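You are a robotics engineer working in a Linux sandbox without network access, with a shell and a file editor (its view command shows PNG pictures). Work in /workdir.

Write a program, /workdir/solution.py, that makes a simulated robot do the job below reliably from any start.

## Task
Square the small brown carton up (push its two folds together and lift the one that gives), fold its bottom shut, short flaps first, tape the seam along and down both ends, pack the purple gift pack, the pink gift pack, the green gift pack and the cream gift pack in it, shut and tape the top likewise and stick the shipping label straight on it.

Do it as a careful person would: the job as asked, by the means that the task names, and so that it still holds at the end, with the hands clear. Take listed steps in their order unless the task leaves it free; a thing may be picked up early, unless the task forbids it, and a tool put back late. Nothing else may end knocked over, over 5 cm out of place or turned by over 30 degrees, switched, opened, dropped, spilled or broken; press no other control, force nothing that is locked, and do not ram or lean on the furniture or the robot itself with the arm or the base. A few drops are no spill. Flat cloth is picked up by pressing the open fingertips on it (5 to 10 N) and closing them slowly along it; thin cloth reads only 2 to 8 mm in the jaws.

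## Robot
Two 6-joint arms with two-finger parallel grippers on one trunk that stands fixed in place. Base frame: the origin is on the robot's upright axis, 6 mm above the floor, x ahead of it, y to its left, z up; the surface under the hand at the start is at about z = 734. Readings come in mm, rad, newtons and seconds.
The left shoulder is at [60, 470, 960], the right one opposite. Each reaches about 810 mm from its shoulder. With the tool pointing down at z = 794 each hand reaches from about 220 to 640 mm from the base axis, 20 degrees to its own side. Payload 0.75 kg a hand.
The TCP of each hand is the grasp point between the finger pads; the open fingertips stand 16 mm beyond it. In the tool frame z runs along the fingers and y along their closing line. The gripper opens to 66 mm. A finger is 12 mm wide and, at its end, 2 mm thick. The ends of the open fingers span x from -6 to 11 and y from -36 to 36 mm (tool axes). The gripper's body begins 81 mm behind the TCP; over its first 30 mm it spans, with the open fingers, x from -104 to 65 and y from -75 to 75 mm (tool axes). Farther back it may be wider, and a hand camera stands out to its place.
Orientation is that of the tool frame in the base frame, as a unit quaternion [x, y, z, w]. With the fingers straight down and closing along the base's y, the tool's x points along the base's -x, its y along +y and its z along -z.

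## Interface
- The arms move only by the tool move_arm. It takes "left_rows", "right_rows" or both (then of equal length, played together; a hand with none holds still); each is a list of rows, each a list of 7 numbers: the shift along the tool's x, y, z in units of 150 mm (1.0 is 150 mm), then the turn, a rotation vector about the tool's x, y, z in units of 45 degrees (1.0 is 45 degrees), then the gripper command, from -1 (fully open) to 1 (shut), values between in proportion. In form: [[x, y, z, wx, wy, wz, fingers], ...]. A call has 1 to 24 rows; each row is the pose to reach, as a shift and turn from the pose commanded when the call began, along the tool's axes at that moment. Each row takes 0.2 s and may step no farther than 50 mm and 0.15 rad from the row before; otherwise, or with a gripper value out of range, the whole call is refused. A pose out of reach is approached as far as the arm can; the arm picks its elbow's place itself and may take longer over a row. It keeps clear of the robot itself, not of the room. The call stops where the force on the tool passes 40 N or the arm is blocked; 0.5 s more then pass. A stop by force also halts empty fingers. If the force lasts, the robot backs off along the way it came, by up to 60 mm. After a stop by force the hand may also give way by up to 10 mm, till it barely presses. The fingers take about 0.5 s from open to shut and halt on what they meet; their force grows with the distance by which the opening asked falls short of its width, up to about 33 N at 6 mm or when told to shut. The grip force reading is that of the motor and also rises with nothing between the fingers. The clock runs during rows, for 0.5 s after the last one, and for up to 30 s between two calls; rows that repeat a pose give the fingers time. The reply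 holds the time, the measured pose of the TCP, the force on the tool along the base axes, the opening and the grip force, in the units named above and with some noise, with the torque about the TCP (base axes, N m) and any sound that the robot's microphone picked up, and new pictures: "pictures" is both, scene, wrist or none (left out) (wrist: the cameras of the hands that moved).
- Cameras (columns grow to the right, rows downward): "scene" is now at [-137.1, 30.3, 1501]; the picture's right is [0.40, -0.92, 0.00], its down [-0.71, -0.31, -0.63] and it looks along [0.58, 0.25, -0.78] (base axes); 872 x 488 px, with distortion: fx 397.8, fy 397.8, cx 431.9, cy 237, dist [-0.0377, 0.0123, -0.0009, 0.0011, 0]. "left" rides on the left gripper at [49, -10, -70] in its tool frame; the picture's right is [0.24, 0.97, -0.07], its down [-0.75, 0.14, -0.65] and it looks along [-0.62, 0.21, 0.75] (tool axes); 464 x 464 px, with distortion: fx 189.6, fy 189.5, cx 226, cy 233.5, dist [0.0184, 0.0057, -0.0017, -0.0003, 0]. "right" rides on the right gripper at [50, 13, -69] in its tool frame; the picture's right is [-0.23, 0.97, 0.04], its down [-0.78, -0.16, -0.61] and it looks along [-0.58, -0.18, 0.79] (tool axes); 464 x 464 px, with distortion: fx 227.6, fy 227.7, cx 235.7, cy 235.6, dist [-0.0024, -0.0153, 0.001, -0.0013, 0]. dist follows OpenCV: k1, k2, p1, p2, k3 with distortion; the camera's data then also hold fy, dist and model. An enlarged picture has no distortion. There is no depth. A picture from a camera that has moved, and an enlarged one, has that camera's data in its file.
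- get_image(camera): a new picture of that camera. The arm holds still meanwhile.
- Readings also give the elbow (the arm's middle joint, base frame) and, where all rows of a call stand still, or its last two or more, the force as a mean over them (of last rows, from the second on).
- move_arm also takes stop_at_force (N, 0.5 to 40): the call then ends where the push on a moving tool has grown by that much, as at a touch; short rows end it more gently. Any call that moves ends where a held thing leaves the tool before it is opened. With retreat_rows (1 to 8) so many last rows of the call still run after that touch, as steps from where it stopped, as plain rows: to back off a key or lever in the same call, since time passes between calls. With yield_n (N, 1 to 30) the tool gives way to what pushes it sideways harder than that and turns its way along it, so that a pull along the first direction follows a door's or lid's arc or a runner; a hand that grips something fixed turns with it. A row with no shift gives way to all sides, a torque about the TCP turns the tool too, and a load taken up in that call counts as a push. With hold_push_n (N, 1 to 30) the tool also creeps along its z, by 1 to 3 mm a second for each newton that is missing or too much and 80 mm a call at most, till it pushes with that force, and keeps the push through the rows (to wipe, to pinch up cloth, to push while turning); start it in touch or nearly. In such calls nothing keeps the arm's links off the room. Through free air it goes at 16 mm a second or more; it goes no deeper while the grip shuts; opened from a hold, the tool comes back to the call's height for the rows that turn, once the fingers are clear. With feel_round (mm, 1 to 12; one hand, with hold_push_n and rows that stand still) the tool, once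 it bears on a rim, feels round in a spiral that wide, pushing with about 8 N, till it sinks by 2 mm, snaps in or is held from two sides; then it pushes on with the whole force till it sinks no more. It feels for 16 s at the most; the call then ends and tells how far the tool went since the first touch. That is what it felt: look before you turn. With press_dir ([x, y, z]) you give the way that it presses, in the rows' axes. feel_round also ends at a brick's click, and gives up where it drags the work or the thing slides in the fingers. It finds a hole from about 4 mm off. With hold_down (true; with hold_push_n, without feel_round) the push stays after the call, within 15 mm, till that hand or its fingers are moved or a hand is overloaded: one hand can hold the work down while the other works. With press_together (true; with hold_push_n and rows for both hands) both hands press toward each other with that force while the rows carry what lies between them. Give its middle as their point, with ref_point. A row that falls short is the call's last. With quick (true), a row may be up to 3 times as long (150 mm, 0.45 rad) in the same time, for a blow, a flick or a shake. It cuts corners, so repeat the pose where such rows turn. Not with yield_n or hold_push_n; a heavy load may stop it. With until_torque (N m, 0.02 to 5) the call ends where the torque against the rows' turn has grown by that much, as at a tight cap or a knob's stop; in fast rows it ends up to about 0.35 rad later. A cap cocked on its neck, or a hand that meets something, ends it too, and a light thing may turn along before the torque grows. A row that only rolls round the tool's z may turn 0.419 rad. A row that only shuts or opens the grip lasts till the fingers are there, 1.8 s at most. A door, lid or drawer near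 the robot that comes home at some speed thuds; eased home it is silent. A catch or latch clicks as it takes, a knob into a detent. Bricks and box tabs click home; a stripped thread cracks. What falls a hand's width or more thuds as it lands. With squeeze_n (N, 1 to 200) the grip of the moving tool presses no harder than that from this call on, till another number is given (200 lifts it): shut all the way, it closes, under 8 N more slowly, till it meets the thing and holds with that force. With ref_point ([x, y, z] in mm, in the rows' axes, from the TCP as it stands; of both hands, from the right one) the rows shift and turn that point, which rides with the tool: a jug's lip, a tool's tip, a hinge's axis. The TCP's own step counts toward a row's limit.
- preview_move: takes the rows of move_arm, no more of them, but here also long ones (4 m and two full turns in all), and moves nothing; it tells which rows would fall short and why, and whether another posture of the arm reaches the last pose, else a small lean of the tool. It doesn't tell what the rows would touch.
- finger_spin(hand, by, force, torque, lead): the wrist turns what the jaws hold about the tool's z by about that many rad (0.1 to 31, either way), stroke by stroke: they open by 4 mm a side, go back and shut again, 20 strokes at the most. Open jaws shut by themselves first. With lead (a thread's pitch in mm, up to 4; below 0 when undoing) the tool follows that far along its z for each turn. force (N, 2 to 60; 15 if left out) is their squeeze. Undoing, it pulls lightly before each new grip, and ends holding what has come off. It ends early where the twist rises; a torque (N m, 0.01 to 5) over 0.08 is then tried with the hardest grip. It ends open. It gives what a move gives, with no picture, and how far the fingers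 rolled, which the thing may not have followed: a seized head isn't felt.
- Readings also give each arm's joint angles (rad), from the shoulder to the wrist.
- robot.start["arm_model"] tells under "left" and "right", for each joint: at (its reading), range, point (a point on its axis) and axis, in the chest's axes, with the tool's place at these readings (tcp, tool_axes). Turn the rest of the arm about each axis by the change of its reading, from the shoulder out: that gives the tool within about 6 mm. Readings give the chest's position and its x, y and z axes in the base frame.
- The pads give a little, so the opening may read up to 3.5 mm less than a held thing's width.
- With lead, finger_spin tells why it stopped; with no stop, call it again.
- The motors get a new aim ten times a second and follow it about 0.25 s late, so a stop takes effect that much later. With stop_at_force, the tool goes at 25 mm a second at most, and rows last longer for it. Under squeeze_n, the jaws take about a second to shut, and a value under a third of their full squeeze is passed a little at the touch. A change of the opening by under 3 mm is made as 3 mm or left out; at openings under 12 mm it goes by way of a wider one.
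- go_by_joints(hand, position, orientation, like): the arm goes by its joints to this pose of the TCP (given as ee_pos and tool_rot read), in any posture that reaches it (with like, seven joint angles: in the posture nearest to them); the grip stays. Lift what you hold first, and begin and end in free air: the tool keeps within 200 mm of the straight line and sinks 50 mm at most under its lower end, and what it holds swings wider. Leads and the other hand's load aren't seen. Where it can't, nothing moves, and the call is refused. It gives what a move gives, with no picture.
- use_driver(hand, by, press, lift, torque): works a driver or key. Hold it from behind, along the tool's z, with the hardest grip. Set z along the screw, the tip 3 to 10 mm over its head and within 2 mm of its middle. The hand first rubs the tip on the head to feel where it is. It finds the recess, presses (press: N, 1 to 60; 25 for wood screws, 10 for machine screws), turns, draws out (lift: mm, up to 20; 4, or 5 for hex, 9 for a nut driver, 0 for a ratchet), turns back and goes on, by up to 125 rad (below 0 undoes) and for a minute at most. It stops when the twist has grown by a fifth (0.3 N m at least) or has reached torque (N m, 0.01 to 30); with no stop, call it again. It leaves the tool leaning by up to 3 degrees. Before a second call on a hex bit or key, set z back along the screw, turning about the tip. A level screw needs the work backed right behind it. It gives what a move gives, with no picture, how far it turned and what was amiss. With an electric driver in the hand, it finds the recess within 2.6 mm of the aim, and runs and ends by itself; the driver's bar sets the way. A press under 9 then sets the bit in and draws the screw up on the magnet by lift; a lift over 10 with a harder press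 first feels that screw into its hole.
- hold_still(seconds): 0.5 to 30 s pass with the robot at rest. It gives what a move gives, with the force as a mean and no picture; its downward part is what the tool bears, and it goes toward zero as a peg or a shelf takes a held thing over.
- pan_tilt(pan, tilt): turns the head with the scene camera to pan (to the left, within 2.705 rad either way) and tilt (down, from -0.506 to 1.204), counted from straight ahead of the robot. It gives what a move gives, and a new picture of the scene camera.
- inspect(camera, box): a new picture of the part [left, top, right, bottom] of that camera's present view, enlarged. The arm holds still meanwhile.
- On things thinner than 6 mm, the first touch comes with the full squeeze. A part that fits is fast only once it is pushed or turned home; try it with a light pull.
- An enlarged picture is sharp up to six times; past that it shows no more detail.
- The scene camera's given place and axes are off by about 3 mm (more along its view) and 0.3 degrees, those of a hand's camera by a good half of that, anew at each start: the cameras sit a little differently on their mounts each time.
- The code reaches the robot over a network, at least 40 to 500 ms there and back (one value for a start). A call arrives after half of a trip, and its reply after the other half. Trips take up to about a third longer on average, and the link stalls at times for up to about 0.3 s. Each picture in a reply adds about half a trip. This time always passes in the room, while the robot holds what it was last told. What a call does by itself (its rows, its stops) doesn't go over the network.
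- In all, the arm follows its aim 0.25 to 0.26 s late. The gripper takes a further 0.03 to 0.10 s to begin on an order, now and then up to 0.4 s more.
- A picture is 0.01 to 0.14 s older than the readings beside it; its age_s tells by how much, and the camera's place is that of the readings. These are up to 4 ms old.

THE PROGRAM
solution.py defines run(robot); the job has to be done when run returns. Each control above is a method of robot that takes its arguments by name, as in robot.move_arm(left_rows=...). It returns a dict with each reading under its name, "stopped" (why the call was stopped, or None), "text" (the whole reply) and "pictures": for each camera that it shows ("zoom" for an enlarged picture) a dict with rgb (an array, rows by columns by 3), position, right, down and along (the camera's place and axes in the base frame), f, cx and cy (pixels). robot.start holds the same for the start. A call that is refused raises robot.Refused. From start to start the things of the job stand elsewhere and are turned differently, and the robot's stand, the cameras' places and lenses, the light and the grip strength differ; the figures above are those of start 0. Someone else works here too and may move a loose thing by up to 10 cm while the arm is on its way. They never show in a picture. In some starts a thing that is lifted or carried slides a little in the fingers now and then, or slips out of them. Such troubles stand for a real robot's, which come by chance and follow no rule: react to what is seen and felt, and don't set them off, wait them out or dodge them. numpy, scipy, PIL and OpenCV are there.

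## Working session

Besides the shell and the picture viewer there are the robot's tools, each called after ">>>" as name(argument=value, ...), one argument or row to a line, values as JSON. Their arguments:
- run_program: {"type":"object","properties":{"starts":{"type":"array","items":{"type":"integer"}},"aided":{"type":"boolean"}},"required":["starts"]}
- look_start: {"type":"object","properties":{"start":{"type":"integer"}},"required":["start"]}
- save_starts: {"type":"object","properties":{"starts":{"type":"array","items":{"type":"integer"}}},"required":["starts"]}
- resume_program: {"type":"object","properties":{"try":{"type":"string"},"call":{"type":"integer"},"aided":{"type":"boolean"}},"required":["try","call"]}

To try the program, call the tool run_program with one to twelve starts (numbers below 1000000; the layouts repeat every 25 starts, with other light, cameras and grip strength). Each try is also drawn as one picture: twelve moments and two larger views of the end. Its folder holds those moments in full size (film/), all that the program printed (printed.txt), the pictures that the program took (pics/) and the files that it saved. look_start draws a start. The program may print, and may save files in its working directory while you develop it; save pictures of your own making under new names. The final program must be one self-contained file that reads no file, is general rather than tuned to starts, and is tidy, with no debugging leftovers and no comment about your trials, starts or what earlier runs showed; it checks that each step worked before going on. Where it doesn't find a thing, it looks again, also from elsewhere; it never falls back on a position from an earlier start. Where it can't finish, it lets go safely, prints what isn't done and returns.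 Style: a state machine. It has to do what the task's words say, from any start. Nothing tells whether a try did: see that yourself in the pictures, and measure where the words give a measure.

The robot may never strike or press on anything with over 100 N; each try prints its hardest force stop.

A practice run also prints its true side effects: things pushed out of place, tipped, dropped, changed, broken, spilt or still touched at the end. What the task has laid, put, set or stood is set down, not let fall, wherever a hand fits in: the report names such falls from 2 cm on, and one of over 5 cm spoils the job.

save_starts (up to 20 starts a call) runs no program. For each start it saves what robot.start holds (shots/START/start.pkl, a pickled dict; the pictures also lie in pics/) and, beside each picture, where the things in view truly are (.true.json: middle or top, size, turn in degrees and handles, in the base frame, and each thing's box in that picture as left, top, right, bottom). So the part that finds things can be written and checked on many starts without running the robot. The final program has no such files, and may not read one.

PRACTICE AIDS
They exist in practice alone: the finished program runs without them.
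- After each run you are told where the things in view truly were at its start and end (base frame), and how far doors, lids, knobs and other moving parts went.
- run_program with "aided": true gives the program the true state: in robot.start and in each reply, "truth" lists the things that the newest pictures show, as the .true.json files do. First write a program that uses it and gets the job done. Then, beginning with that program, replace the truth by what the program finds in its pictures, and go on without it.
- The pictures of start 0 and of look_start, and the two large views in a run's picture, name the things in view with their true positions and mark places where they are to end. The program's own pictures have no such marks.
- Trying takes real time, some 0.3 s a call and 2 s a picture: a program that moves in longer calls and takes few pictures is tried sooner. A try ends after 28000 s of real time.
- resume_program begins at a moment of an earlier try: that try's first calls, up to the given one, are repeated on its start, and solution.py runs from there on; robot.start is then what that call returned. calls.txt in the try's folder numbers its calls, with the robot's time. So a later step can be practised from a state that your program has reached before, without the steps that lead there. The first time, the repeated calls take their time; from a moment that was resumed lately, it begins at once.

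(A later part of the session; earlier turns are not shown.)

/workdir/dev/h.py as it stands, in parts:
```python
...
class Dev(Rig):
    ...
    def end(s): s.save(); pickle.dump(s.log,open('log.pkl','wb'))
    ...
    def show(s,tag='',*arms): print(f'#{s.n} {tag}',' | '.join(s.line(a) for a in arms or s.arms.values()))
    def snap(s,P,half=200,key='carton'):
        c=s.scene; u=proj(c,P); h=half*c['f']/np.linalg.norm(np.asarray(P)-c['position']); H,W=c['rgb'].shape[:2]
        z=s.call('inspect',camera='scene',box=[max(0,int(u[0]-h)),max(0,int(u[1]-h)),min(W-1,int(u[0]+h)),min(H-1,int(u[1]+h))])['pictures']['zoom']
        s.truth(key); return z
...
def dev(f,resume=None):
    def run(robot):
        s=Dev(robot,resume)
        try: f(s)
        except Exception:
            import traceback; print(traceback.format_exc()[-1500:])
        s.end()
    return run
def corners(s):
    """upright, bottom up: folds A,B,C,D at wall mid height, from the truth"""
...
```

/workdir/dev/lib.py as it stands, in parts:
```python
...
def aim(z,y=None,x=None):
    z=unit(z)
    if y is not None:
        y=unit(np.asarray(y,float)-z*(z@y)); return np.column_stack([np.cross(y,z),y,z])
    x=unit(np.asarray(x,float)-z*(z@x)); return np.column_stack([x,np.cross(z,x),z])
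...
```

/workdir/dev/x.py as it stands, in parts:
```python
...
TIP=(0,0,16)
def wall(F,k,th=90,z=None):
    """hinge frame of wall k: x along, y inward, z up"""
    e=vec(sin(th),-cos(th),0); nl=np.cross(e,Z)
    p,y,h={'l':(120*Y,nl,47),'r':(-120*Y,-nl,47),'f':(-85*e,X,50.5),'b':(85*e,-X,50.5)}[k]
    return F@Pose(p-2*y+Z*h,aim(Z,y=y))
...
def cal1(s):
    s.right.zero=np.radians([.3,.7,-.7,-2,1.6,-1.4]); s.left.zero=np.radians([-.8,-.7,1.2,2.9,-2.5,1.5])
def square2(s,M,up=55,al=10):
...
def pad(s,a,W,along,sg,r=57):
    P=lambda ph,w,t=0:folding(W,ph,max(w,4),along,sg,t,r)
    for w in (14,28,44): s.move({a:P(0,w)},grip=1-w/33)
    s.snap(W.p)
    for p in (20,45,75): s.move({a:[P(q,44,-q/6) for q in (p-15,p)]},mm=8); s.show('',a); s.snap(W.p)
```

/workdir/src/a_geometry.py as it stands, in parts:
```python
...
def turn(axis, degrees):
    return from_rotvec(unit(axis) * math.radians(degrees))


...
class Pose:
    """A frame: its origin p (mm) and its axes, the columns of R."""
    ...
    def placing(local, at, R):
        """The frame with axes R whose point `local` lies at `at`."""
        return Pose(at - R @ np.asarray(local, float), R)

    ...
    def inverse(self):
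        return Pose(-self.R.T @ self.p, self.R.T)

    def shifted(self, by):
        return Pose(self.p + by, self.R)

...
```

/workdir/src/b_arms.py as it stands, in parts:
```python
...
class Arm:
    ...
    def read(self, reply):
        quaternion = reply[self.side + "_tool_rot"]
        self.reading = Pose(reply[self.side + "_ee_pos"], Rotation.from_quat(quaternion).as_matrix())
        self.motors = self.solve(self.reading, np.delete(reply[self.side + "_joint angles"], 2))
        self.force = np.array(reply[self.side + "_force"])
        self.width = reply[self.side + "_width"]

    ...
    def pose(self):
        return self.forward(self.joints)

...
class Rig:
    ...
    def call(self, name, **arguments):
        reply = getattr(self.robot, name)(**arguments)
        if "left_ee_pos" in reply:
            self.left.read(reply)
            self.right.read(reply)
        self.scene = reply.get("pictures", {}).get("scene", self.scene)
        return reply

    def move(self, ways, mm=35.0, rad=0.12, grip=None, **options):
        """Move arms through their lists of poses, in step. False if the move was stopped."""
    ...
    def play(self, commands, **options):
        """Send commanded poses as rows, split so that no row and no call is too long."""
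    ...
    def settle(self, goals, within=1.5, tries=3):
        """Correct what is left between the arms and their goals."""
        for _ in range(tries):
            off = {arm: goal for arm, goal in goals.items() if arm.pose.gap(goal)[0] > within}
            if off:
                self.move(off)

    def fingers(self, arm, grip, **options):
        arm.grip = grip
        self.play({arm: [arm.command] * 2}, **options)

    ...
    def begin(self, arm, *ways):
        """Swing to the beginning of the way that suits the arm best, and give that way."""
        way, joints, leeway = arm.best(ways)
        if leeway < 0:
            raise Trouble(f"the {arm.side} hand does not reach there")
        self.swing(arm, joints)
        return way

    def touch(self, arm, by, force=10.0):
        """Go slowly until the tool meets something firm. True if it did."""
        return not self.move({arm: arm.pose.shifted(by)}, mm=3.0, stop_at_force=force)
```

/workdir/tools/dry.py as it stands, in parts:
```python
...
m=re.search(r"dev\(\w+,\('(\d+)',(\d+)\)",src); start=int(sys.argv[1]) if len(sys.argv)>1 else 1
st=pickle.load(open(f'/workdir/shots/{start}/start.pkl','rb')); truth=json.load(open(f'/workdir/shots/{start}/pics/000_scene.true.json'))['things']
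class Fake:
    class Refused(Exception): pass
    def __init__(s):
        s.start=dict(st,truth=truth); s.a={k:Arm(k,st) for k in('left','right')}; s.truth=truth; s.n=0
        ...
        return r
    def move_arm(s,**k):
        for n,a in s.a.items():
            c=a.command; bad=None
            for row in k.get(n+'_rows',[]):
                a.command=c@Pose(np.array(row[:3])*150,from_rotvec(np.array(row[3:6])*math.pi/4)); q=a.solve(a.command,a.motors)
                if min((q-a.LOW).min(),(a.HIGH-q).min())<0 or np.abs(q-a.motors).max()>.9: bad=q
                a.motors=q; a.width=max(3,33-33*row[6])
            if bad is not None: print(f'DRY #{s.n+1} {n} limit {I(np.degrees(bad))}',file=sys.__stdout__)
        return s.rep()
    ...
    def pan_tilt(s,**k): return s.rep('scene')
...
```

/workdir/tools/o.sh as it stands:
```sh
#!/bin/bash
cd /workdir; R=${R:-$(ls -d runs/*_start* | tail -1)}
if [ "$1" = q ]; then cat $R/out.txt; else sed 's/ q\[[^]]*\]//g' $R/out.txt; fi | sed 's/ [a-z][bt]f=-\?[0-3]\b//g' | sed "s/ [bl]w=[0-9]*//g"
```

```bash
cd /workdir; tools/o.sh
```

```text
#12 TRUTH [ [385,58,759] yaw -100.0 tilt 10]
#13   !! ['stopped in row 8 (right hand): the force on the tool passed its limit at 48 N (the readings are from after the stop); the commanded pose is now the measured one']
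#13  l p[391,222,753] e[0,0,0] F[-1,4,7] w65.9 | r p[317,-151,874] e[0,0,0] F[-1,-1,-1] w65.9
#14 TRUTH [ [401,88,769] yaw -100.0 tilt 15] rw=2
#15  l p[391,219,754] e[-1,-2,0] F[-2,0,0] w65.9 | r p[302,-154,871] e[1,1,3] F[1,0,3] w65.9
#16 TRUTH [ [393,62,770] yaw -99.0 tilt 15]
#18  r p[301,-155,870] e[1,1,2] F[2,2,2] w8.5
#19 TRUTH [ [394,68,778] yaw -99.0 tilt 20] rw=2
#20  r p[335,-186,974] e[-3,-1,-3] F[-5,0,0] w8.1
#21 TRUTH [ [366,66,917] yaw -99.0 tilt 91] rw=2
#23 TRUTH [ [371,68,872] yaw -99.0 tilt 91] rw=2
#26 TRUTH [ [369,69,872] yaw -99.0 tilt 90] rw=2
#30 TRUTH [ [369,69,872] yaw -99.0 tilt 90] rw=2
#34  l p[379,91,984] e[-1,-3,-24] F[3,-4,0] w9.2 | r p[338,-145,984] e[-2,-1,-18] F[0,1,0] w8.9
#35   !! ['stopped in row 12 (left hand): the arm was blocked; the commanded pose is now the measured one']
#36 TRUTH [ [350,69,886] yaw -83.0 tilt 93] rw=2
#37   !! ['stopped in row 5 (left hand): the arm was blocked; the commanded pose is now the measured one']
#37  l p[347,89,1002] e[0,0,0] F[-7,5,-4] w15.5 | r p[401,-151,994] e[0,0,0] F[8,6,2] w15.2
#38 TRUTH [ [339,63,891] yaw -76.0 tilt 93] rw=2
#39   !! ['stopped in row 5 (right hand): the arm was blocked; the commanded pose is now the measured one']
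#40   !! ['stopped in row 7 (right hand): the arm was blocked; the commanded pose is now the measured one']
#42 TRUTH [ [319,60,887] yaw -63.0 tilt 91] rw=2
#43  r p[424,-103,999] e[41,-44,14] F[8,-24,5] w46.2
#44 TRUTH [ [318,61,887] yaw -61.0 tilt 93] rw=2
#45  r p[427,-84,992] e[50,-42,29] F[16,-17,16] w46.2
#46 TRUTH [ [315,60,886] yaw -58.0 tilt 97] bbf=5 rbf=-4 rw=2
#47   !! ['right hand out of reach, approached as far as the arm can: row 6 (row 6: the arm would meet the other arm; short by 4.0 mm and 0.0 rad)']
#47  r p[428,-79,989] e[0,0,0] F[19,-12,24] w45.9
#48 TRUTH [ [315,60,886] yaw -56.0 tilt 98] bbf=7 rbf=-6 rtf=-4 rw=2
#49   !! ['stopped in row 7 (right hand): the arm was blocked; the commanded pose is now the measured one']
#50   !! ['stopped in row 1 (right hand): the held thing left the tool; the commanded pose is now the measured one']
#52 TRUTH [ [344,75,872] yaw -66.0 tilt 96] bbf=4 rw=2
#53  l p[369,79,1000] e[-23,-9,15] F[-22,12,10] w46.6
#54 TRUTH [ [349,67,872] yaw -65.0 tilt 97] bbf=4 rw=2
#55  l p[376,67,997] e[-17,-6,31] F[-16,12,30] w46.6
#56 TRUTH [ [353,55,872] yaw -64.0 tilt 98] bbf=4 rbf=-4 rw=2
#57   !! ['stopped in row 4 (left hand): the force on the tool passed its limit at 46 N (the readings are from after the stop); the commanded pose is now the measured one']
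#57  l p[376,64,996] e[0,0,0] F[-1,1,4] w45.5
#58 TRUTH [ [353,51,872] yaw -62.0 tilt 97] bbf=4 rw=2
```

```bash
cd /workdir; grep -E '^#([4-9]|1[01]) ' runs/031_start1/full.txt | sed 's/ q\[[^]]*\]//g;s/move_arm//;s/ w6[0-9.]*//g'; echo; grep -E '^#([4-9]|1[01]) ' runs/027_start1/full.txt | sed 's/ q\[[^]]*\]//g;s/move_arm//;s/ w6[0-9.]*//g'
cat > solution.py <<'E'
import sys; sys.path.insert(0,'/workdir/dev')
from x import *
def state(s):
    s.call('get_image',camera='scene'); t=s.T['small brown carton']
    th=[x['now'] if 'back' not in x['name'] else 180-x['now'] for x in s.new if x['name'].endswith('wall') and 'brown' in x['name']]
    return t,(th+[-1])[0]
def f(s):
    L,R=s.left,s.right; cal1(s)
    for tl,hl,tr,hr in ((20,1.5,17,1.5),(35,1.5,17,1.5),(35,1.5,0,1.5),(35,3,-6,1.5),(20,1.5,0,1.5),(35,3,25,8)):
        t,_=state(s); c=vec(*t['centre']); c[2]=736; u=-turn(Z,t['yaw'])@X; v=np.cross(u,Z)
        c=c-v*25; A=c+120*u; C=c-290*u
        def PL(p): return Pose.placing((-6,0,16),p,aim(-Z*cos(tl)-u*sin(tl),x=-u))
        def PR(p): return Pose.placing((0,-34,16),p,aim(-Z*cos(tr)+u*sin(tr),y=u))
        pl=A+u*28; pr=C-u*12
        s.move({L:[PL(pl+Z*80),PL(pl+Z*15)],R:[PR(pr-u*66+Z*80),PR(pr-u*66+Z*20)]})
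        s.touch(L,-Z*30); s.touch(R,-Z*30)
        zl=(L.pose@(-6,0,16))[2]; zr=min((R.pose@(0,k*34,16))[2] for k in(1,-1))
        pl[2]=zl+hl; pr[2]=zr+hr
        if tr<10:
            def PR(p): return Pose.placing((0,36,16),p,aim(-Z*cos(tr+14)+u*sin(tr+14),y=u)@turn(Z,0)) if 0 else Pose.placing((-6,0,16),p,aim(-Z*cos(tr+20)+u*sin(tr+20),x=u))
            pr=C-u*28; s.move({R:R.pose.shifted(Z*60)}); s.move({R:s.begin(R,[PR(pr+Z*60),PR(pr+Z*15)])}); s.touch(R,-Z*30); zr=(R.pose@(-6,0,16))[2]; pr[2]=zr+hr
        s.move({L:[PL(pl),PL(pl-u*18)],R:[PR(pr),PR(pr+u*16)]},mm=5)
        o=[]
        for k in range(9):
            P=(L.force-R.force)@u/2
            if P>9: break
            s.play({L:[L.command.shifted(-u*2)],R:[R.command.shifted(u*2)]})
        s.play({R:[R.command.shifted(Z*z) for z in (10,20,30)]})
        for k in range(10):
            P=(L.force-R.force)@u/2; t,th=state(s); o.append(f"P{P:.0f}:{th:.0f}/t{t['tilt']}")
            if th>4 or P>33: break
            if not s.play({L:[L.command.shifted(-u*4)],R:[R.command.shifted(u*4)]}): break
        print((tl,hl,tr,hr),'z %.1f %.1f'%(zl,zr),'now %.1f %.1f'%((L.pose@(-6,0,16))[2]-zl,R.pose.p[2]-PR(pr).p[2]),*o)
        s.move({R:R.pose.shifted(-Z*18-u*5)},mm=5); s.move({L:[PL(pl),PL(pl+Z*80)],R:[PR(pr),PR(pr+Z*80)]},mm=15)
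run=dev(f)
E
python3 tools/dry.py
```

```text
#4 t=10.6  l p[366,197,754] e[0,-20,2] F[-4,5,4] r p[302,-193,761] e[0,18,1] F[-4,-4,3]
#5 t=11.6  l p[367,193,754] e[1,0,4] F[-4,4,4] r p[299,-195,761] e[-3,-3,3] F[-2,-2,-3]
#6 t=12.6  l p[368,191,754] e[2,0,4] F[-5,7,5] r p[297,-196,764] e[-6,-6,-3] F[-1,-2,-5]
#7 t=13.6  l p[369,191,754] e[4,3,4] F[-4,10,6] r p[298,-195,765] e[-5,-9,-10] F[-3,-10,-3]
#8 t=14.6  l p[370,191,754] e[6,6,4] F[-5,16,9] r p[299,-195,765] e[-5,-11,-9] F[-5,-14,-2]
#9 t=15.7  l p[371,191,754] e[7,9,4] F[-4,18,9] r p[299,-195,766] e[-5,-14,-8] F[-7,-20,0]
#10 t=16.7  l p[373,190,754] e[9,12,4] F[-6,24,12] r p[300,-194,767] e[-5,-16,-8] F[-8,-26,3]
#11 t=18.8  l p[375,194,754] e[12,18,4] F[4,8,11] r p[305,-185,832] e[-2,-9,58] F[-3,-18,-3]

#4 t=10.3  r p[303,-210,762] e[0,1,-16] F[1,4,3]
#5 t=12.3  l p[365,196,751] e[0,-20,2] F[-3,4,3] r p[303,-192,763] e[1,20,1] F[-3,-4,2]
#6 t=13.3  l p[365,192,751] e[0,-1,3] F[-4,3,3] r p[299,-193,763] e[-3,-2,2] F[-1,-2,-2]
#7 t=14.3  l p[365,190,751] e[1,0,3] F[-4,4,2] r p[297,-193,766] e[-5,-5,-2] F[-1,-2,-6]
#8 t=15.3  l p[366,190,749] e[2,3,2] F[-4,9,2] r p[298,-192,768] e[-5,-7,-9] F[-2,-7,-3]
#9 t=16.2  l p[368,191,749] e[4,6,2] F[-5,13,4] r p[299,-192,768] e[-4,-9,-8] F[-4,-13,-1]
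#10 t=17.2  l p[368,191,749] e[5,9,2] F[-4,16,5] r p[300,-191,769] e[-3,-12,-8] F[-4,-18,0]
#11 t=18.2  l p[368,191,749] e[5,12,2] F[-7,23,10] r p[301,-191,770] e[-3,-14,-7] F[-7,-24,1]
dry ok
```

>>> run_program(
  starts=[1],
  aided=true,
)

```text
start 1: the program ran to its end; ended at 201 s after 157 calls; force stops 5, the hardest at 40 N; side effects: none; picture: runs/032_start1/film.png
truly, at the start (base frame, mm): small brown carton middle [378.0, 60.0, 737.0], turned -99.0 degrees; purple gift pack middle [364.0, 347.0, 752.0], turned -127.0 degrees; small brown carton inside top [334.0, 67.0, 824.0], turned -99.0 degrees; pink gift pack middle [479.0, 327.0, 752.0], turned -82.0 degrees; green gift pack middle [597.0, 325.0, 752.0], turned -115.0 degrees; cream gift pack middle [710.0, 328.0, 752.0], turned -96.0 degrees; shipping label middle [672.0, -265.0, 811.0], turned -93.0 degrees; small brown carton back wall middle [352.0, -108.0, 747.0], turned to 178.0 degrees (shut 90.0, open 0.0); small brown carton back bottom flap middle [260.0, -94.0, 747.0], turned to 0.0 degrees (shut 90.0, open 0.0); small brown carton back top flap middle [445.0, -122.0, 747.0], turned to 0.0 degrees (shut 90.0, open 0.0); small brown carton left wall middle [383.0, 95.0, 744.0], turned to 2.0 degrees (shut 90.0, open 0.0); small brown carton front bottom flap middle [285.0, 74.0, 737.0], turned to 0.0 degrees (shut 90.0, open 0.0); small brown carton front top flap middle [471.0, 46.0, 737.0], turned to 0.0 degrees (shut 90.0, open 0.0); small brown carton left bottom flap middle [294.0, 108.0, 744.0], turned to 0.0 degrees (shut 90.0, open 0.0); small brown carton left top flap middle [472.0, 81.0, 744.0], turned to 0.0 degrees (shut 90.0, open 0.0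); red tape gun middle [443.0, -438.0, 765.0], turned 4.0 degrees
truly, at the end (base frame, mm): small brown carton middle [411.0, 47.0, 737.0], turned -101.0 degrees; purple gift pack middle [365.0, 346.0, 752.0], turned -127.0 degrees; small brown carton inside top [367.0, 56.0, 824.0], turned -101.0 degrees; pink gift pack middle [479.0, 327.0, 752.0], turned -82.0 degrees; green gift pack middle [597.0, 325.0, 752.0], turned -115.0 degrees; cream gift pack middle [710.0, 328.0, 752.0], turned -96.0 degrees; shipping label middle [672.0, -265.0, 811.0], turned -93.0 degrees; small brown carton right bottom flap middle [282.0, -136.0, 740.0], turned to 0.2 degrees (shut 90.0, open 0.0); small brown carton left wall middle [418.0, 82.0, 744.0], turned to 2.0 degrees (shut 90.0, open 0.0); small brown carton back wall middle [377.0, -119.0, 747.0], turned to 178.0 degrees (shut 90.0, open 0.0); small brown carton left bottom flap middle [330.0, 100.0, 744.0], turned to 0.3 degrees (shut 90.0, open 0.0); small brown carton back bottom flap middle [285.0, -100.0, 747.0], turned to 0.1 degrees (shut 90.0, open 0.0); small brown carton back top flap middle [469.0, -138.0, 747.0], turned to 0.4 degrees (shut 90.0, open 0.0); small brown carton left top flap middle [506.0, 64.0, 744.0], turned to 0.1 degrees (shut 90.0, open 0.0); small brown carton front bottom flap middle [319.0, 66.0, 737.0], turned to 0.0 degrees (shut 90.0, open 0.0); small brown carton front top flap middle [503.0, 29.0, 737.0], turned to 0.1 degrees (shut 90.0, open 0.0)
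truly, parts that move: small brown carton back wall turns from 90 (shut) to 0 (open) degrees: 178 at the start, 178 to 178 on the way, 178 at the end; small brown carton back bottom flap turns from 90 (shut) to 0 (open) degrees: 0 at the start, -0.2 to 0.1 on the way, 0.1 at the end; small brown carton back top flap turns from 90 (shut) to 0 (open) degrees: 0 at the start, 0 to 0.4 on the way, 0.4 at the end; small brown carton left wall turns from 90 (shut) to 0 (open) degrees: 2 at the start, 2 to 2 on the way, 2 at the end; small brown carton front bottom flap turns from 90 (shut) to 0 (open) degrees: 0 at the start, -0.1 to 0.3 on the way, 0 at the end; small brown carton front top flap turns from 90 (shut) to 0 (open) degrees: 0 at the start, 0 to 0.2 on the way, 0.1 at the end; small brown carton left bottom flap turns from 90 (shut) to 0 (open) degrees: 0 at the start, 0 to 0.4 on the way, 0.3 at the end; small brown carton left top flap turns from 90 (shut) to 0 (open) degrees: 0 at the start, 0 to 0.1 on the way, 0.1 at the end
```

```bash
cd /workdir; tools/o.sh
```

```text
#20   !! ['stopped in row 1 (left hand): the force on the tool passed its limit at 40 N (the readings are from after the stop); the commanded pose is now the measured one']
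(20, 1.5, 17, 1.5) z 734.1 734.6 now 2.2 14.7 P5:2/t2 P9:2/t2 P15:2/t3 P23:2/t3 P29:2/t3 P33:2/t3
#41   !! ['stopped in row 1 (left hand): the force on the tool passed its limit at 40 N (the readings are from after the stop); the commanded pose is now the measured one']
(35, 1.5, 17, 1.5) z 733.2 734.7 now 4.7 15.4 P3:2/t2 P9:2/t3 P17:2/t3 P23:2/t3 P29:2/t3
#69   !! ['stopped in row 1 (left hand): the force on the tool passed its limit at 40 N (the readings are from after the stop); the commanded pose is now the measured one']
(35, 1.5, 0, 1.5) z 733.1 733.6 now 5.0 14.3 P3:2/t3 P9:2/t3 P15:2/t3 P22:2/t3 P27:2/t3 P32:2/t2
#97   !! ['stopped in row 1 (left hand): the force on the tool passed its limit at 40 N (the readings are from after the stop); the commanded pose is now the measured one']
(35, 3, -6, 1.5) z 733.5 734.2 now 6.2 17.5 P5:2/t2 P11:2/t2 P16:2/t3 P22:2/t3 P26:2/t3 P32:2/t3
#124   !! ['stopped in row 1 (left hand): the force on the tool passed its limit at 40 N (the readings are from after the stop); the commanded pose is now the measured one']
(20, 1.5, 0, 1.5) z 734.0 733.8 now 4.4 16.2 P5:2/t2 P10:2/t2 P15:2/t2 P20:2/t2 P25:2/t2 P32:2/t2
(35, 3, 25, 8) z 733.2 734.4 now 7.1 28.3 P2:2/t0 P2:2/t0 P2:2/t0 P3:2/t0 P3:2/t0 P4:2/t0 P4:2/t0 P3:2/t0 P4:2/t0 P5:2/t0
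```

```bash
cd /workdir; for r in 009 010 011 012; do echo == $r $(ls -d runs/${r}_*); grep -h -E "def P[LR]|R[LR] *=|aim" runs/${r}_*/solution.py | head -4 | cut -c1-170; grep -h TRUTH runs/${r}_*/out.txt | sed 's/ [a-z][bt]f=-\?[0-9.]*//g;s/TRUTH//;s/ [br]w=[0-9.]*//g' | head -12 | tr '\n' ' '; echo; done; sed 's/ q\[[^]]*\]//g;s/ w6[0-9.]*//;s/ a\[[^]]*\]//' runs/012*/out.txt | grep -v '!!' | sed 's/ [a-z][bt]f=-\?[0-9.]*//g' | sed -n 8,34p
```

```text
== 009 runs/009_start1
    def PL(p,t): return Pose.placing((-6,0,16),p,aim(-Z*cos(t)-u*sin(t),x=-u))
    def PR(p,t): return Pose.placing((0,-34,16),p,aim(-Z*cos(t)+u*sin(t),y=u))
#8  [ [381,70,742] yaw -99.0 tilt 2] lw=2 #10  [ [380,70,742] yaw -100.0 tilt 2] lw=2 #12  [ [380,70,742] yaw -100.0 tilt 2] lw=2 #14  [ [380,66,745] yaw -100.0 tilt 4] lw=2 #16  [ [381,66,745] yaw -99.0 tilt 4] lw=2 #18  [ [381,66,745] yaw -99.0 tilt 4] lw=2 #20  [ [382,58,752] yaw -98.0 tilt 7] lw=2 #22  [ [381,54,754] yaw -98.0 tilt 8] lw=2 #24  [ [381,52,756] yaw -98.0 tilt 9] lw=2 
== 010 runs/010_start1
    def PL(p,t): return Pose.placing((-6,0,16),p,aim(-Z*cos(t)-u*sin(t),x=-u))
    def PR(p,t): return Pose.placing((-6,0,16),p,aim(-Z*cos(t)+u*sin(t),x=u))
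#6  [ [372,67,739] yaw -95.0 tilt 1] lw=2 #8  [ [373,67,738] yaw -96.0 tilt 0] lw=2 #10  [ [373,65,738] yaw -96.0 tilt 0] lw=2 #12  [ [373,65,738] yaw -96.0 tilt 0] lw=3 #14  [ [373,65,738] yaw -96.0 tilt 0] lw=3 #16  [ [373,65,738] yaw -96.0 tilt 0] lw=3 #18  [ [374,65,738] yaw -96.0 tilt 0] lw=3 #20  [ [374,65,738] yaw -96.0 tilt 0] lw=3 
== 011 runs/011_start1
#18  [ [373,65,738] yaw -96.0 tilt 0] lw=8 #20  [ [374,65,738] yaw -96.0 tilt 0] lw=28 #22  [ [376,57,741] yaw -97.0 tilt 2] lw=64 #24  [ [369,34,746] yaw -97.0 tilt 4] lw=103 #26  [ [370,34,745] yaw -96.0 tilt 4] lw=32 #28  [ [370,33,745] yaw -96.0 tilt 4] lw=32 
== 012 runs/012_start1
    def PL(p,t): return Pose.placing((-6,0,16),p,aim(-Z*cos(t)-u*sin(t),x=-u))
    def PR(p,t): return Pose.placing((0,-34,16),p,aim(-Z*cos(t)+u*sin(t),y=u))
#11  [ [378,61,738] yaw -99.0 tilt 0] lw=3 #13  [ [378,60,738] yaw -99.0 tilt 0] lw=28 #15  [ [387,69,746] yaw -100.0 tilt 4] lw=89 #17  [ [387,68,747] yaw -100.0 tilt 4] lw=91 #20  [ [396,130,737] yaw -99.0 tilt 0] lw=29 #22  [ [396,130,737] yaw -99.0 tilt 0] lw=29 #24  [ [396,130,737] yaw -99.0 tilt 0] lw=29 #26  [ [396,130,737] yaw -99.0 tilt 0] lw=29 
#15 TRUTH [ [387,69,746] yaw -100.0 tilt 4] bw=91 lw=89 rw=89
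#16 hold l p[412,201,760] e[11,-1,15] F[1,-1,6] | r p[371,-29,938] e[9,9,1] F[-1,-2,5] w65.9
#17 TRUTH [ [387,68,747] yaw -100.0 tilt 4] bw=89 lw=91 rw=91
#19 Ltop l p[392,95,929] e[8,0,22] F[2,-1,2] | r p[371,-29,938] e[9,8,1] F[0,-1,0] w65.9
#20 TRUTH [ [396,130,737] yaw -99.0 tilt 0] bw=151 lw=29 rw=29
#22 TRUTH [ [396,130,737] yaw -99.0 tilt 0] bw=151 lw=29 rw=29
#23 150 l p[438,382,945] e[2,-2,24] F[0,1,1] | r p[360,-125,966] e[6,5,-11] F[5,6,1] w65.9
#24 TRUTH [ [396,130,737] yaw -99.0 tilt 0] bw=151 lw=29 rw=29
#26 TRUTH [ [396,130,737] yaw -99.0 tilt 0] bw=151 lw=29 rw=29
```

```bash
cd /workdir; cat >> dev/x.py <<'E'
def state(s):
    s.call('get_image',camera='scene'); t=s.T['small brown carton']
    th=[x['now'] if 'back' not in x['name'] else 180-x['now'] for x in s.new if x['name'].endswith('wall') and 'brown' in x['name']]
    return t,(th+[-1])[0]
E
cat > solution.py <<'E'
import sys; sys.path.insert(0,'/workdir/dev')
from x import *
def f(s):
    L,R=s.left,s.right; cal1(s)
    for tl,kind,tr,hr in ((35,'pad',17,2),(35,'pad',10,7),(25,'pad',17,2),(45,'pad',10,3),(35,'back',8,3),(35,'back',14,3),(35,'back',30,8)):
        t,_=state(s); c=vec(*t['centre']); c[2]=736; u=-turn(Z,t['yaw'])@X; v=np.cross(u,Z)
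        A=c+120*u; C=c-290*u; k0=-33 if kind=='pad' else 36
        def PL(p): return Pose.placing((-6,0,16),p,aim(-Z*cos(tl)-u*sin(tl),x=-u))
        def PR(p): return Pose.placing((0,k0,16),p,aim(-Z*cos(tr)+u*sin(tr),y=u))
        pl=A+u*22; pr=C-u*12
        s.move({L:[PL(pl+Z*70),PL(pl+Z*12)],R:[PR(pr-u*66+Z*70),PR(pr-u*66+Z*50)]})
        s.touch(L,-Z*30); zl=(L.pose@(-6,0,16))[2]; s.play({L:[L.command.shifted(-Z*5)]})
        pr[2]=735+hr
        if kind=='back':
            k0=3; s.fingers(R,SHUT)
        s.move({R:[PR(pr+Z*30),PR(pr)]},mm=15); s.move({R:PR(pr+u*8)},mm=5); s.settle({R:PR(pr+u*8)},1); s.move({R:PR(pr+u*24)},mm=5)
        o=[]
        for k in range(9):
            P=(L.force-R.force)@u/2
            if P>8: break
            s.play({R:[R.command.shifted(u*3)]})
        h=(R.pose@(0,k0,16))[2]-735
        s.play({R:[R.command.shifted(Z*z) for z in (10,20,26)]})
        for k in range(10):
            P=(L.force-R.force)@u/2; t,th=state(s); o.append(f"P{P:.0f}:{th:.0f}/t{t['tilt']}")
            if th>3.5 or P>28: break
            if not s.play({L:[L.command.shifted(-u*2.5)],R:[R.command.shifted(u*2.5)]}): break
        print((tl,kind,tr,hr),'zl %.1f'%zl,'hl %.1f hr %.1f'%((L.pose@(-6,0,16))[2]-zl,h),*o)
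        s.move({R:R.pose.shifted(-Z*12-u*5)},mm=5); s.move({L:[PL(pl+Z*5),PL(pl+Z*70)],R:[PR(pr),PR(pr+Z*70)]},mm=15)
    s.call('pan_tilt',pan=0,tilt=-.4)
run=dev(f)
E
python3 tools/dry.py
```

```text
dry ok
```

>>> run_program(
  starts=[1],
  aided=true,
)

```text
start 1: the program ran to its end; ended at 234 s after 219 calls; force stops 0; side effects: none; picture: runs/033_start1/film.png
truly, at the start (base frame, mm): small brown carton middle [378.0, 60.0, 737.0], turned -99.0 degrees; purple gift pack middle [364.0, 347.0, 752.0], turned -127.0 degrees; small brown carton inside top [334.0, 67.0, 824.0], turned -99.0 degrees; pink gift pack middle [479.0, 327.0, 752.0], turned -82.0 degrees; green gift pack middle [597.0, 325.0, 752.0], turned -115.0 degrees; cream gift pack middle [710.0, 328.0, 752.0], turned -96.0 degrees; shipping label middle [672.0, -265.0, 811.0], turned -93.0 degrees; small brown carton back wall middle [352.0, -108.0, 747.0], turned to 178.0 degrees (shut 90.0, open 0.0); small brown carton back bottom flap middle [260.0, -94.0, 747.0], turned to 0.0 degrees (shut 90.0, open 0.0); small brown carton back top flap middle [445.0, -122.0, 747.0], turned to 0.0 degrees (shut 90.0, open 0.0); small brown carton left wall middle [383.0, 95.0, 744.0], turned to 2.0 degrees (shut 90.0, open 0.0); small brown carton front bottom flap middle [285.0, 74.0, 737.0], turned to 0.0 degrees (shut 90.0, open 0.0); small brown carton front top flap middle [471.0, 46.0, 737.0], turned to 0.0 degrees (shut 90.0, open 0.0); small brown carton left bottom flap middle [294.0, 108.0, 744.0], turned to 0.0 degrees (shut 90.0, open 0.0); small brown carton left top flap middle [472.0, 81.0, 744.0], turned to 0.0 degrees (shut 90.0, open 0.0); red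 tape gun middle [443.0, -438.0, 765.0], turned 4.0 degrees
truly, at the end (base frame, mm): small brown carton middle [370.0, 28.0, 737.0], turned -97.0 degrees; purple gift pack middle [359.0, 352.0, 752.0], turned -123.0 degrees; pink gift pack middle [481.0, 327.0, 752.0], turned -82.0 degrees; green gift pack middle [597.0, 325.0, 752.0], turned -115.0 degrees; cream gift pack middle [710.0, 328.0, 752.0], turned -96.0 degrees; small brown carton left wall middle [374.0, 63.0, 744.0], turned to 2.0 degrees (shut 90.0, open 0.0); small brown carton right wall middle [347.0, -176.0, 740.0], turned to 2.0 degrees (shut 90.0, open 0.0); small brown carton left top flap middle [463.0, 53.0, 744.0], turned to 0.0 degrees (shut 90.0, open 0.0); small brown carton right bottom flap middle [257.0, -165.0, 740.0], turned to 0.2 degrees (shut 90.0, open 0.0); small brown carton back wall middle [351.0, -141.0, 747.0], turned to 178.0 degrees (shut 90.0, open 0.0); small brown carton left bottom flap middle [285.0, 73.0, 744.0], turned to 0.0 degrees (shut 90.0, open 0.0); small brown carton back bottom flap middle [257.0, -130.0, 747.0], turned to 0.0 degrees (shut 90.0, open 0.0); small brown carton front top flap middle [463.0, 17.0, 738.0], turned to 0.2 degrees (shut 90.0, open 0.0); small brown carton back top flap middle [444.0, -151.0, 747.0], turned to 0.0 degrees (shut 90.0, open 0.0); red tape gun middle [443.0, -438.0, 765.0], turned 4.0 degrees; pink ribbon reel middle [789.0, 309.0, 747.0], turned -97.0 degrees
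truly, parts that move: small brown carton back wall turns from 90 (shut) to 0 (open) degrees: 178 at the start, 172.8 to 178 on the way, 178 at the end; small brown carton back bottom flap turns from 90 (shut) to 0 (open) degrees: 0 at the start, 0 to 0 on the way, 0 at the end; small brown carton back top flap turns from 90 (shut) to 0 (open) degrees: 0 at the start, 0 to 0 on the way, 0 at the end; small brown carton left wall turns from 90 (shut) to 0 (open) degrees: 2 at the start, 2 to 7.2 on the way, 2 at the end; small brown carton front bottom flap turns from 90 (shut) to 0 (open) degrees: 0 at the start, 0 to 0.3 on the way, 0.3 at the end; small brown carton front top flap turns from 90 (shut) to 0 (open) degrees: 0 at the start, 0 to 0.2 on the way, 0.2 at the end; small brown carton left bottom flap turns from 90 (shut) to 0 (open) degrees: 0 at the start, 0 to 0 on the way, 0 at the end; small brown carton left top flap turns from 90 (shut) to 0 (open) degrees: 0 at the start, 0 to 0 on the way, 0 at the end
```

```bash
cd /workdir; tools/o.sh
```

```text
(35, 'pad', 17, 2) zl 733.0 hl -0.2 hr -0.3 P3:2/t2 P6:2/t2 P10:2/t2 P14:2/t2 P19:2/t2 P21:2/t2 P25:2/t2 P29:2/t2
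(35, 'pad', 10, 7) zl 732.9 hl 0.0 hr 6.2 P4:2/t1 P7:2/t1 P10:2/t1 P13:2/t2 P17:6/t0
(25, 'pad', 17, 2) zl 733.8 hl -0.3 hr -0.4 P1:2/t1 P3:2/t2 P10:2/t2 P14:2/t2 P16:2/t2 P19:2/t2 P23:2/t2 P25:2/t2 P28:7/t0
(45, 'pad', 10, 3) zl 749.3 hl -0.4 hr 0.9 P0:2/t0 P2:2/t0 P2:2/t0 P2:2/t0 P3:2/t0 P3:2/t0 P3:2/t0 P3:2/t0 P4:2/t0 P3:2/t0
(35, 'back', 8, 3) zl 739.8 hl 0.9 hr 0.9 P1:2/t0 P2:2/t0 P2:2/t0 P3:2/t0 P3:2/t0 P4:2/t0 P3:2/t0 P3:2/t0 P4:2/t0 P4:2/t0
(35, 'back', 14, 3) zl 734.4 hl 1.2 hr 1.1 P1:2/t1 P2:2/t1 P2:2/t1 P1:2/t1 P2:2/t1 P2:2/t1 P3:2/t0 P3:2/t0 P4:2/t0 P4:2/t0
(35, 'back', 30, 8) zl 734.3 hl 0.4 hr 4.9 P3:2/t2 P6:2/t2 P11:2/t2 P15:2/t2 P19:7/t1
```

```bash
cd /workdir
cat >> dev/x.py <<'E'
def opening(s):
    L,R=s.left,s.right
    t=s.T['small brown carton']; c=vec(*t['centre']); c[2]-=1.5; u=-turn(Z,t['yaw'])@X; v=np.cross(u,Z); s.m['z']=c[2]
    c=c-v*25; A=c+120*u; C=c-290*u
    def PL(p,t=20): return Pose.placing((2,-2,16),p,aim(-Z*cos(t)-u*sin(t),y=u))
    def PR(p,t=15): return Pose.placing((2,-33,16),p,aim(-Z*cos(t)+u*sin(t),y=u))
    pl=A+u*10; pr=C-u*10; L.grip=SHUT
    s.move({L:[PL(pl+Z*120),PL(pl+Z*12)],R:[PR(pr+Z*120),PR(pr+Z*12)]})
    s.touch(L,-Z*30); s.touch(R,-Z*30)
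    pl=L.pose@(2,-2,16); zr=(R.pose@(2,-33,16))[2]; print(pl[2],zr)
    s.play({L:[L.command.shifted(-Z*5)]})
    pr[2]=zr+7.5
    s.move({R:PR(pr+Z*10)}); s.move({R:PR(pr+u*6)},mm=5); s.settle({R:PR(pr+u*6)},1); s.move({R:PR(pr+u*22)},mm=5)
    for k in range(14):
        P=(L.force-R.force)@u/2
        if P>8: break
        s.play({R:[R.command.shifted(u*3)]})
    print('h',(R.pose@(2,-33,16))[2]-zr)
    A=A+u*((L.pose@(2,-2,16)-A)@u); B=A-240*u
    s.play({R:[R.command.shifted(Z*z) for z in (10,20,26)]})
    for k in range(10):
        P=(L.force-R.force)@u/2
        if P>27: break
        s.play({L:[L.command.shifted(-u*2.5)],R:[R.command.shifted(u*2.5)]})
    s.show(); s.snap(B+Z*60)
    e=lambda th:-u*cos(th)+Z*sin(th)
    way=[PR(B+Z*3+160*e(th)-e(th+90)*2,np.interp(th,[30,90],[15,48])) for th in (12,16,20,25,30,40,50,60,70,80,90,97)]
    s.move({R:way[:5],L:[PL(pl-Z*5)]*5},mm=10); s.show(); s.snap(B+Z*60)
    s.move({R:way[5:],L:[PL(pl-Z*5,20+k) for k in range(7)]},mm=15); s.show(); s.snap(B+Z*60)
    def fork(d,sl,lean):
        z=u*cos(sl)-Z*sin(sl)
        return Pose.placing(TIP,A-z*d,aim(z*cos(lean)+v*sin(lean),y=u*sin(sl)+Z*cos(sl)))
    s.move({R:[fork(300,29,0),fork(355,22,20)]},mm=12); s.show(); s.snap(B+Z*60)
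    s.move({L:[L.pose.shifted(Z*100+u*40),L.pose.shifted(Z*330+u*120)]}); s.fingers(R,SHUT); s.show('',R); s.snap(B+Z*60)
    z=u*cos(22)-Z*sin(22); K=Pose(A-z*205+v*25,aim(-v,y=z)); G=K.inverse()@R.pose
    mid=A-u*205+v*25; K1=Pose(mid+Z*200,aim(-v,y=u)); K2=Pose(mid+Z*200,aim(Z,y=u))
    s.move({R:[K1@G,K2@G]},mm=15); s.show('',R); s.snap(mid+Z*200,250)
    s.move({R:K2.shifted(-Z*65)@G},mm=8); s.fingers(R,OPEN); s.move({R:R.pose.shifted(-u*90+Z*30)},mm=10); s.snap(mid+Z*140,250); s.m['F']=K2.shifted(-Z*63),29
E
cat > solution.py <<'E'
import sys; sys.path.insert(0,'/workdir/dev')
from x import *
def f(s):
    L,R=s.left,s.right; cal1(s)
    opening(s); M=vec(380,10,872); square2(s,M); F=Pose(M)
    pad(s,R,wall(F,'r',91),10,-1)
    pad(s,L,wall(F,'l',91),-10,1)
run=dev(f)
E
python3 - <<'E'
p='dev/h.py'; s=open(p).read()
s=s.replace("        s.end()\n    return run","        s.end(); robot.pan_tilt(pan=2.6,tilt=-.5)\n    return run"); open(p,'w').write(s)
E
python3 tools/dry.py
```

```text
dry ok
```

>>> run_program(
  starts=[1],
  aided=true,
)

```text
start 1: the program ran to its end; ended at 101 s after 72 calls; force stops 0; side effects: none; picture: runs/034_start1/film.png
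truly, at the start (base frame, mm): small brown carton middle [378.0, 60.0, 737.0], turned -99.0 degrees; purple gift pack middle [364.0, 347.0, 752.0], turned -127.0 degrees; small brown carton inside top [334.0, 67.0, 824.0], turned -99.0 degrees; pink gift pack middle [479.0, 327.0, 752.0], turned -82.0 degrees; green gift pack middle [597.0, 325.0, 752.0], turned -115.0 degrees; cream gift pack middle [710.0, 328.0, 752.0], turned -96.0 degrees; shipping label middle [672.0, -265.0, 811.0], turned -93.0 degrees; small brown carton back wall middle [352.0, -108.0, 747.0], turned to 178.0 degrees (shut 90.0, open 0.0); small brown carton back bottom flap middle [260.0, -94.0, 747.0], turned to 0.0 degrees (shut 90.0, open 0.0); small brown carton back top flap middle [445.0, -122.0, 747.0], turned to 0.0 degrees (shut 90.0, open 0.0); small brown carton left wall middle [383.0, 95.0, 744.0], turned to 2.0 degrees (shut 90.0, open 0.0); small brown carton front bottom flap middle [285.0, 74.0, 737.0], turned to 0.0 degrees (shut 90.0, open 0.0); small brown carton front top flap middle [471.0, 46.0, 737.0], turned to 0.0 degrees (shut 90.0, open 0.0); small brown carton left bottom flap middle [294.0, 108.0, 744.0], turned to 0.0 degrees (shut 90.0, open 0.0); small brown carton left top flap middle [472.0, 81.0, 744.0], turned to 0.0 degrees (shut 90.0, open 0.0); red tape gun middle [443.0, -438.0, 765.0], turned 4.0 degrees
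truly, at the end (base frame, mm): small brown carton middle [378.0, 45.0, 737.0], turned -98.0 degrees; purple gift pack middle [364.0, 347.0, 752.0], turned -127.0 degrees; small brown carton inside top [334.0, 52.0, 824.0], turned -98.0 degrees; pink gift pack middle [479.0, 327.0, 752.0], turned -82.0 degrees; green gift pack middle [597.0, 325.0, 752.0], turned -115.0 degrees; cream gift pack middle [710.0, 328.0, 752.0], turned -96.0 degrees; shipping label middle [672.0, -265.0, 811.0], turned -93.0 degrees; small brown carton back wall middle [354.0, -123.0, 747.0], turned to 178.0 degrees (shut 90.0, open 0.0); small brown carton left wall middle [383.0, 80.0, 744.0], turned to 2.0 degrees (shut 90.0, open 0.0); small brown carton back top flap middle [447.0, -136.0, 747.0], turned to 0.0 degrees (shut 90.0, open 0.0); small brown carton front top flap middle [471.0, 32.0, 737.0], turned to 0.0 degrees (shut 90.0, open 0.0); small brown carton left top flap middle [472.0, 67.0, 744.0], turned to 0.0 degrees (shut 90.0, open 0.0); small brown carton left bottom flap middle [294.0, 93.0, 744.0], turned to 0.0 degrees (shut 90.0, open 0.0); small brown carton back bottom flap middle [261.0, -109.0, 747.0], turned to 0.0 degrees (shut 90.0, open 0.0); small brown carton front bottom flap middle [285.0, 59.0, 737.0], turned to 0.0 degrees (shut 90.0, open 0.0); label feeder middle [698.0, -266.0, 773.0], turned -93.0 degrees
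truly, parts that move: small brown carton back wall turns from 90 (shut) to 0 (open) degrees: 178 at the start, 178 to 178 on the way, 178 at the end; small brown carton back bottom flap turns from 90 (shut) to 0 (open) degrees: 0 at the start, 0 to 0 on the way, 0 at the end; small brown carton back top flap turns from 90 (shut) to 0 (open) degrees: 0 at the start, 0 to 0 on the way, 0 at the end; small brown carton left wall turns from 90 (shut) to 0 (open) degrees: 2 at the start, 2 to 2 on the way, 2 at the end; small brown carton front bottom flap turns from 90 (shut) to 0 (open) degrees: 0 at the start, 0 to 0 on the way, 0 at the end; small brown carton front top flap turns from 90 (shut) to 0 (open) degrees: 0 at the start, 0 to 0 on the way, 0 at the end; small brown carton left bottom flap turns from 90 (shut) to 0 (open) degrees: 0 at the start, 0 to 0 on the way, 0 at the end; small brown carton left top flap turns from 90 (shut) to 0 (open) degrees: 0 at the start, 0 to 0 on the way, 0 at the end
```

```bash
cd /workdir; tools/o.sh
```

```text
736.1619820196088 734.524600815647
h 7.526365913920699
#23  l p[372,178,751] e[3,4,5] F[-4,9,6] w0.0 | r p[322,-154,791] e[0,-2,2] F[-3,-4,1] w65.9
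#24 TRUTH [ [378,47,737] yaw -98.0 tilt 0]
#25  l p[372,191,750] e[-4,-9,-2] F[2,-7,3] w0.0 | r p[321,-155,841] e[-2,-5,-13] F[0,-1,-4] w65.9
#26 TRUTH [ [378,45,737] yaw -98.0 tilt 0]
#27  l p[372,199,750] e[4,-8,12] F[2,-5,5] w0.0 | r p[343,-17,931] e[-1,-3,1] F[-4,-5,0] w65.9
#28 TRUTH [ [378,45,737] yaw -98.0 tilt 0]
#29  l p[372,199,750] e[4,-8,12] F[1,-5,6] w0.0 | r p[314,-145,874] e[2,1,5] F[0,0,3] w65.9
#30 TRUTH [ [378,45,737] yaw -98.0 tilt 0]
#32  r p[313,-146,874] e[1,1,5] F[2,0,4] w0.0
#33 TRUTH [ [378,45,737] yaw -98.0 tilt 0]
#34  r p[340,-178,968] e[-3,-2,2] F[-4,-2,1] w0.0
#35 TRUTH [ [378,45,737] yaw -98.0 tilt 0]
#39 TRUTH [ [378,45,737] yaw -98.0 tilt 0]
#43 TRUTH [ [378,45,737] yaw -98.0 tilt 0]
#47  l p[385,70,840] e[-6,3,-25] F[5,-8,-2] w0.0 | r p[350,-169,848] e[-6,-5,-19] F[-1,-1,-4] w0.0
#49 TRUTH [ [378,45,737] yaw -98.0 tilt 0]
#50  l p[388,132,979] e[-1,1,-1] F[1,0,3] w0.0 | r p[389,-112,976] e[-1,1,-17] F[6,6,2] w0.0
#51 TRUTH [ [378,45,737] yaw -98.0 tilt 0]
#55 TRUTH [ [378,45,737] yaw -98.0 tilt 0]
#56  r p[388,-69,982] e[-1,-4,-7] F[-6,-8,-2] w44.0
#57 TRUTH [ [378,45,737] yaw -98.0 tilt 0]
#58  r p[388,-52,969] e[1,-2,-3] F[0,-1,2] w44.0
#59 TRUTH [ [378,45,737] yaw -98.0 tilt 0]
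#60  r p[388,-38,942] e[-1,0,-25] F[6,9,1] w44.0
#61 TRUTH [ [378,45,737] yaw -98.0 tilt 0]
#65 TRUTH [ [378,45,737] yaw -98.0 tilt 0]
#66  l p[391,90,982] e[-1,4,-7] F[-4,6,-1] w44.0
#67 TRUTH [ [378,45,737] yaw -98.0 tilt 0]
#68  l p[391,72,971] e[3,2,-2] F[2,1,4] w44.0
#69 TRUTH [ [378,45,737] yaw -98.0 tilt 0]
#70  l p[394,59,962] e[3,1,-5] F[5,-1,10] w44.0
#71 TRUTH [ [378,45,737] yaw -98.0 tilt 0]
```

```bash
cd /workdir; sed -i 's/s.end(); robot.pan_tilt(pan=2.6,tilt=-.5)/s.end()/' dev/h.py; cat > tools/f.sh <<'E'
#!/bin/bash
# f.sh from to : calls of the newest run
cd /workdir; R=${R:-$(ls -d runs/*_start* | tail -1)}
awk -v a=$1 -v b=$2 '/^#/{n=substr($1,2)+0} n>=a&&n<=b' $R/full.txt | grep -v -E 'inspect|get_image' | sed 's/ q\[[^]]*\]//g;s/ move_arm//;s/ t=[0-9.]*//;s/ w6[0-9.]*//g;s/(the readings.*//' | cut -c1-150
E
chmod +x tools/f.sh; tools/f.sh 1 16
```

```text
#1 l p[375,199,762] e[-13,-168,-231] F[2,-1,2] w0.0 r p[313,-205,776] e[-33,-151,-187] F[1,1,3]
#2 l p[373,199,750] e[1,-1,-5] F[-2,-1,6] w0.0
   !! ["stopped in row 6 (left hand): the force on the tool changed by as much as was asked; the commanded pose now lies on the row's line, as far alo
#3 r p[313,-204,759] e[0,0,-16] F[-1,2,2]
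   !! ["stopped in row 8 (right hand): the force on the tool changed by as much as was asked; the commanded pose now lies on the row's line, as far al
#4 l p[373,200,751] e[0,0,0] F[-4,4,8] w0.0
#5 r p[314,-204,775] e[1,3,16] F[-1,-1,-4]
#6 r p[316,-199,766] e[-1,3,-20] F[-3,-4,2]
#7 r p[313,-199,765] e[-2,-2,2] F[3,2,-3]
#8 r p[312,-200,765] e[0,-2,-4] F[3,3,-4]
#9 r p[312,-201,766] e[-2,-3,-6] F[-1,0,-4]
#10 r p[317,-185,767] e[-1,12,-9] F[-4,-5,2]
#11 r p[317,-184,766] e[1,-2,3] F[-5,-10,6]
#12 r p[317,-183,766] e[1,-4,3] F[-6,-14,8]
#13 r p[314,-183,779] e[-3,-6,16] F[0,0,-4]
#14 l p[374,201,750] e[1,1,5] F[-4,7,10] w0.0 r p[314,-180,781] e[-3,-3,-8] F[-1,-1,-4]
#15 l p[375,199,751] e[2,2,5] F[-7,9,8] w0.0 r p[316,-176,783] e[-2,-2,-6] F[-2,-2,-3]
#16 l p[375,198,750] e[3,3,5] F[-4,11,8] w0.0 r p[318,-173,785] e[-1,-2,-4] F[-1,-2,-3]
```

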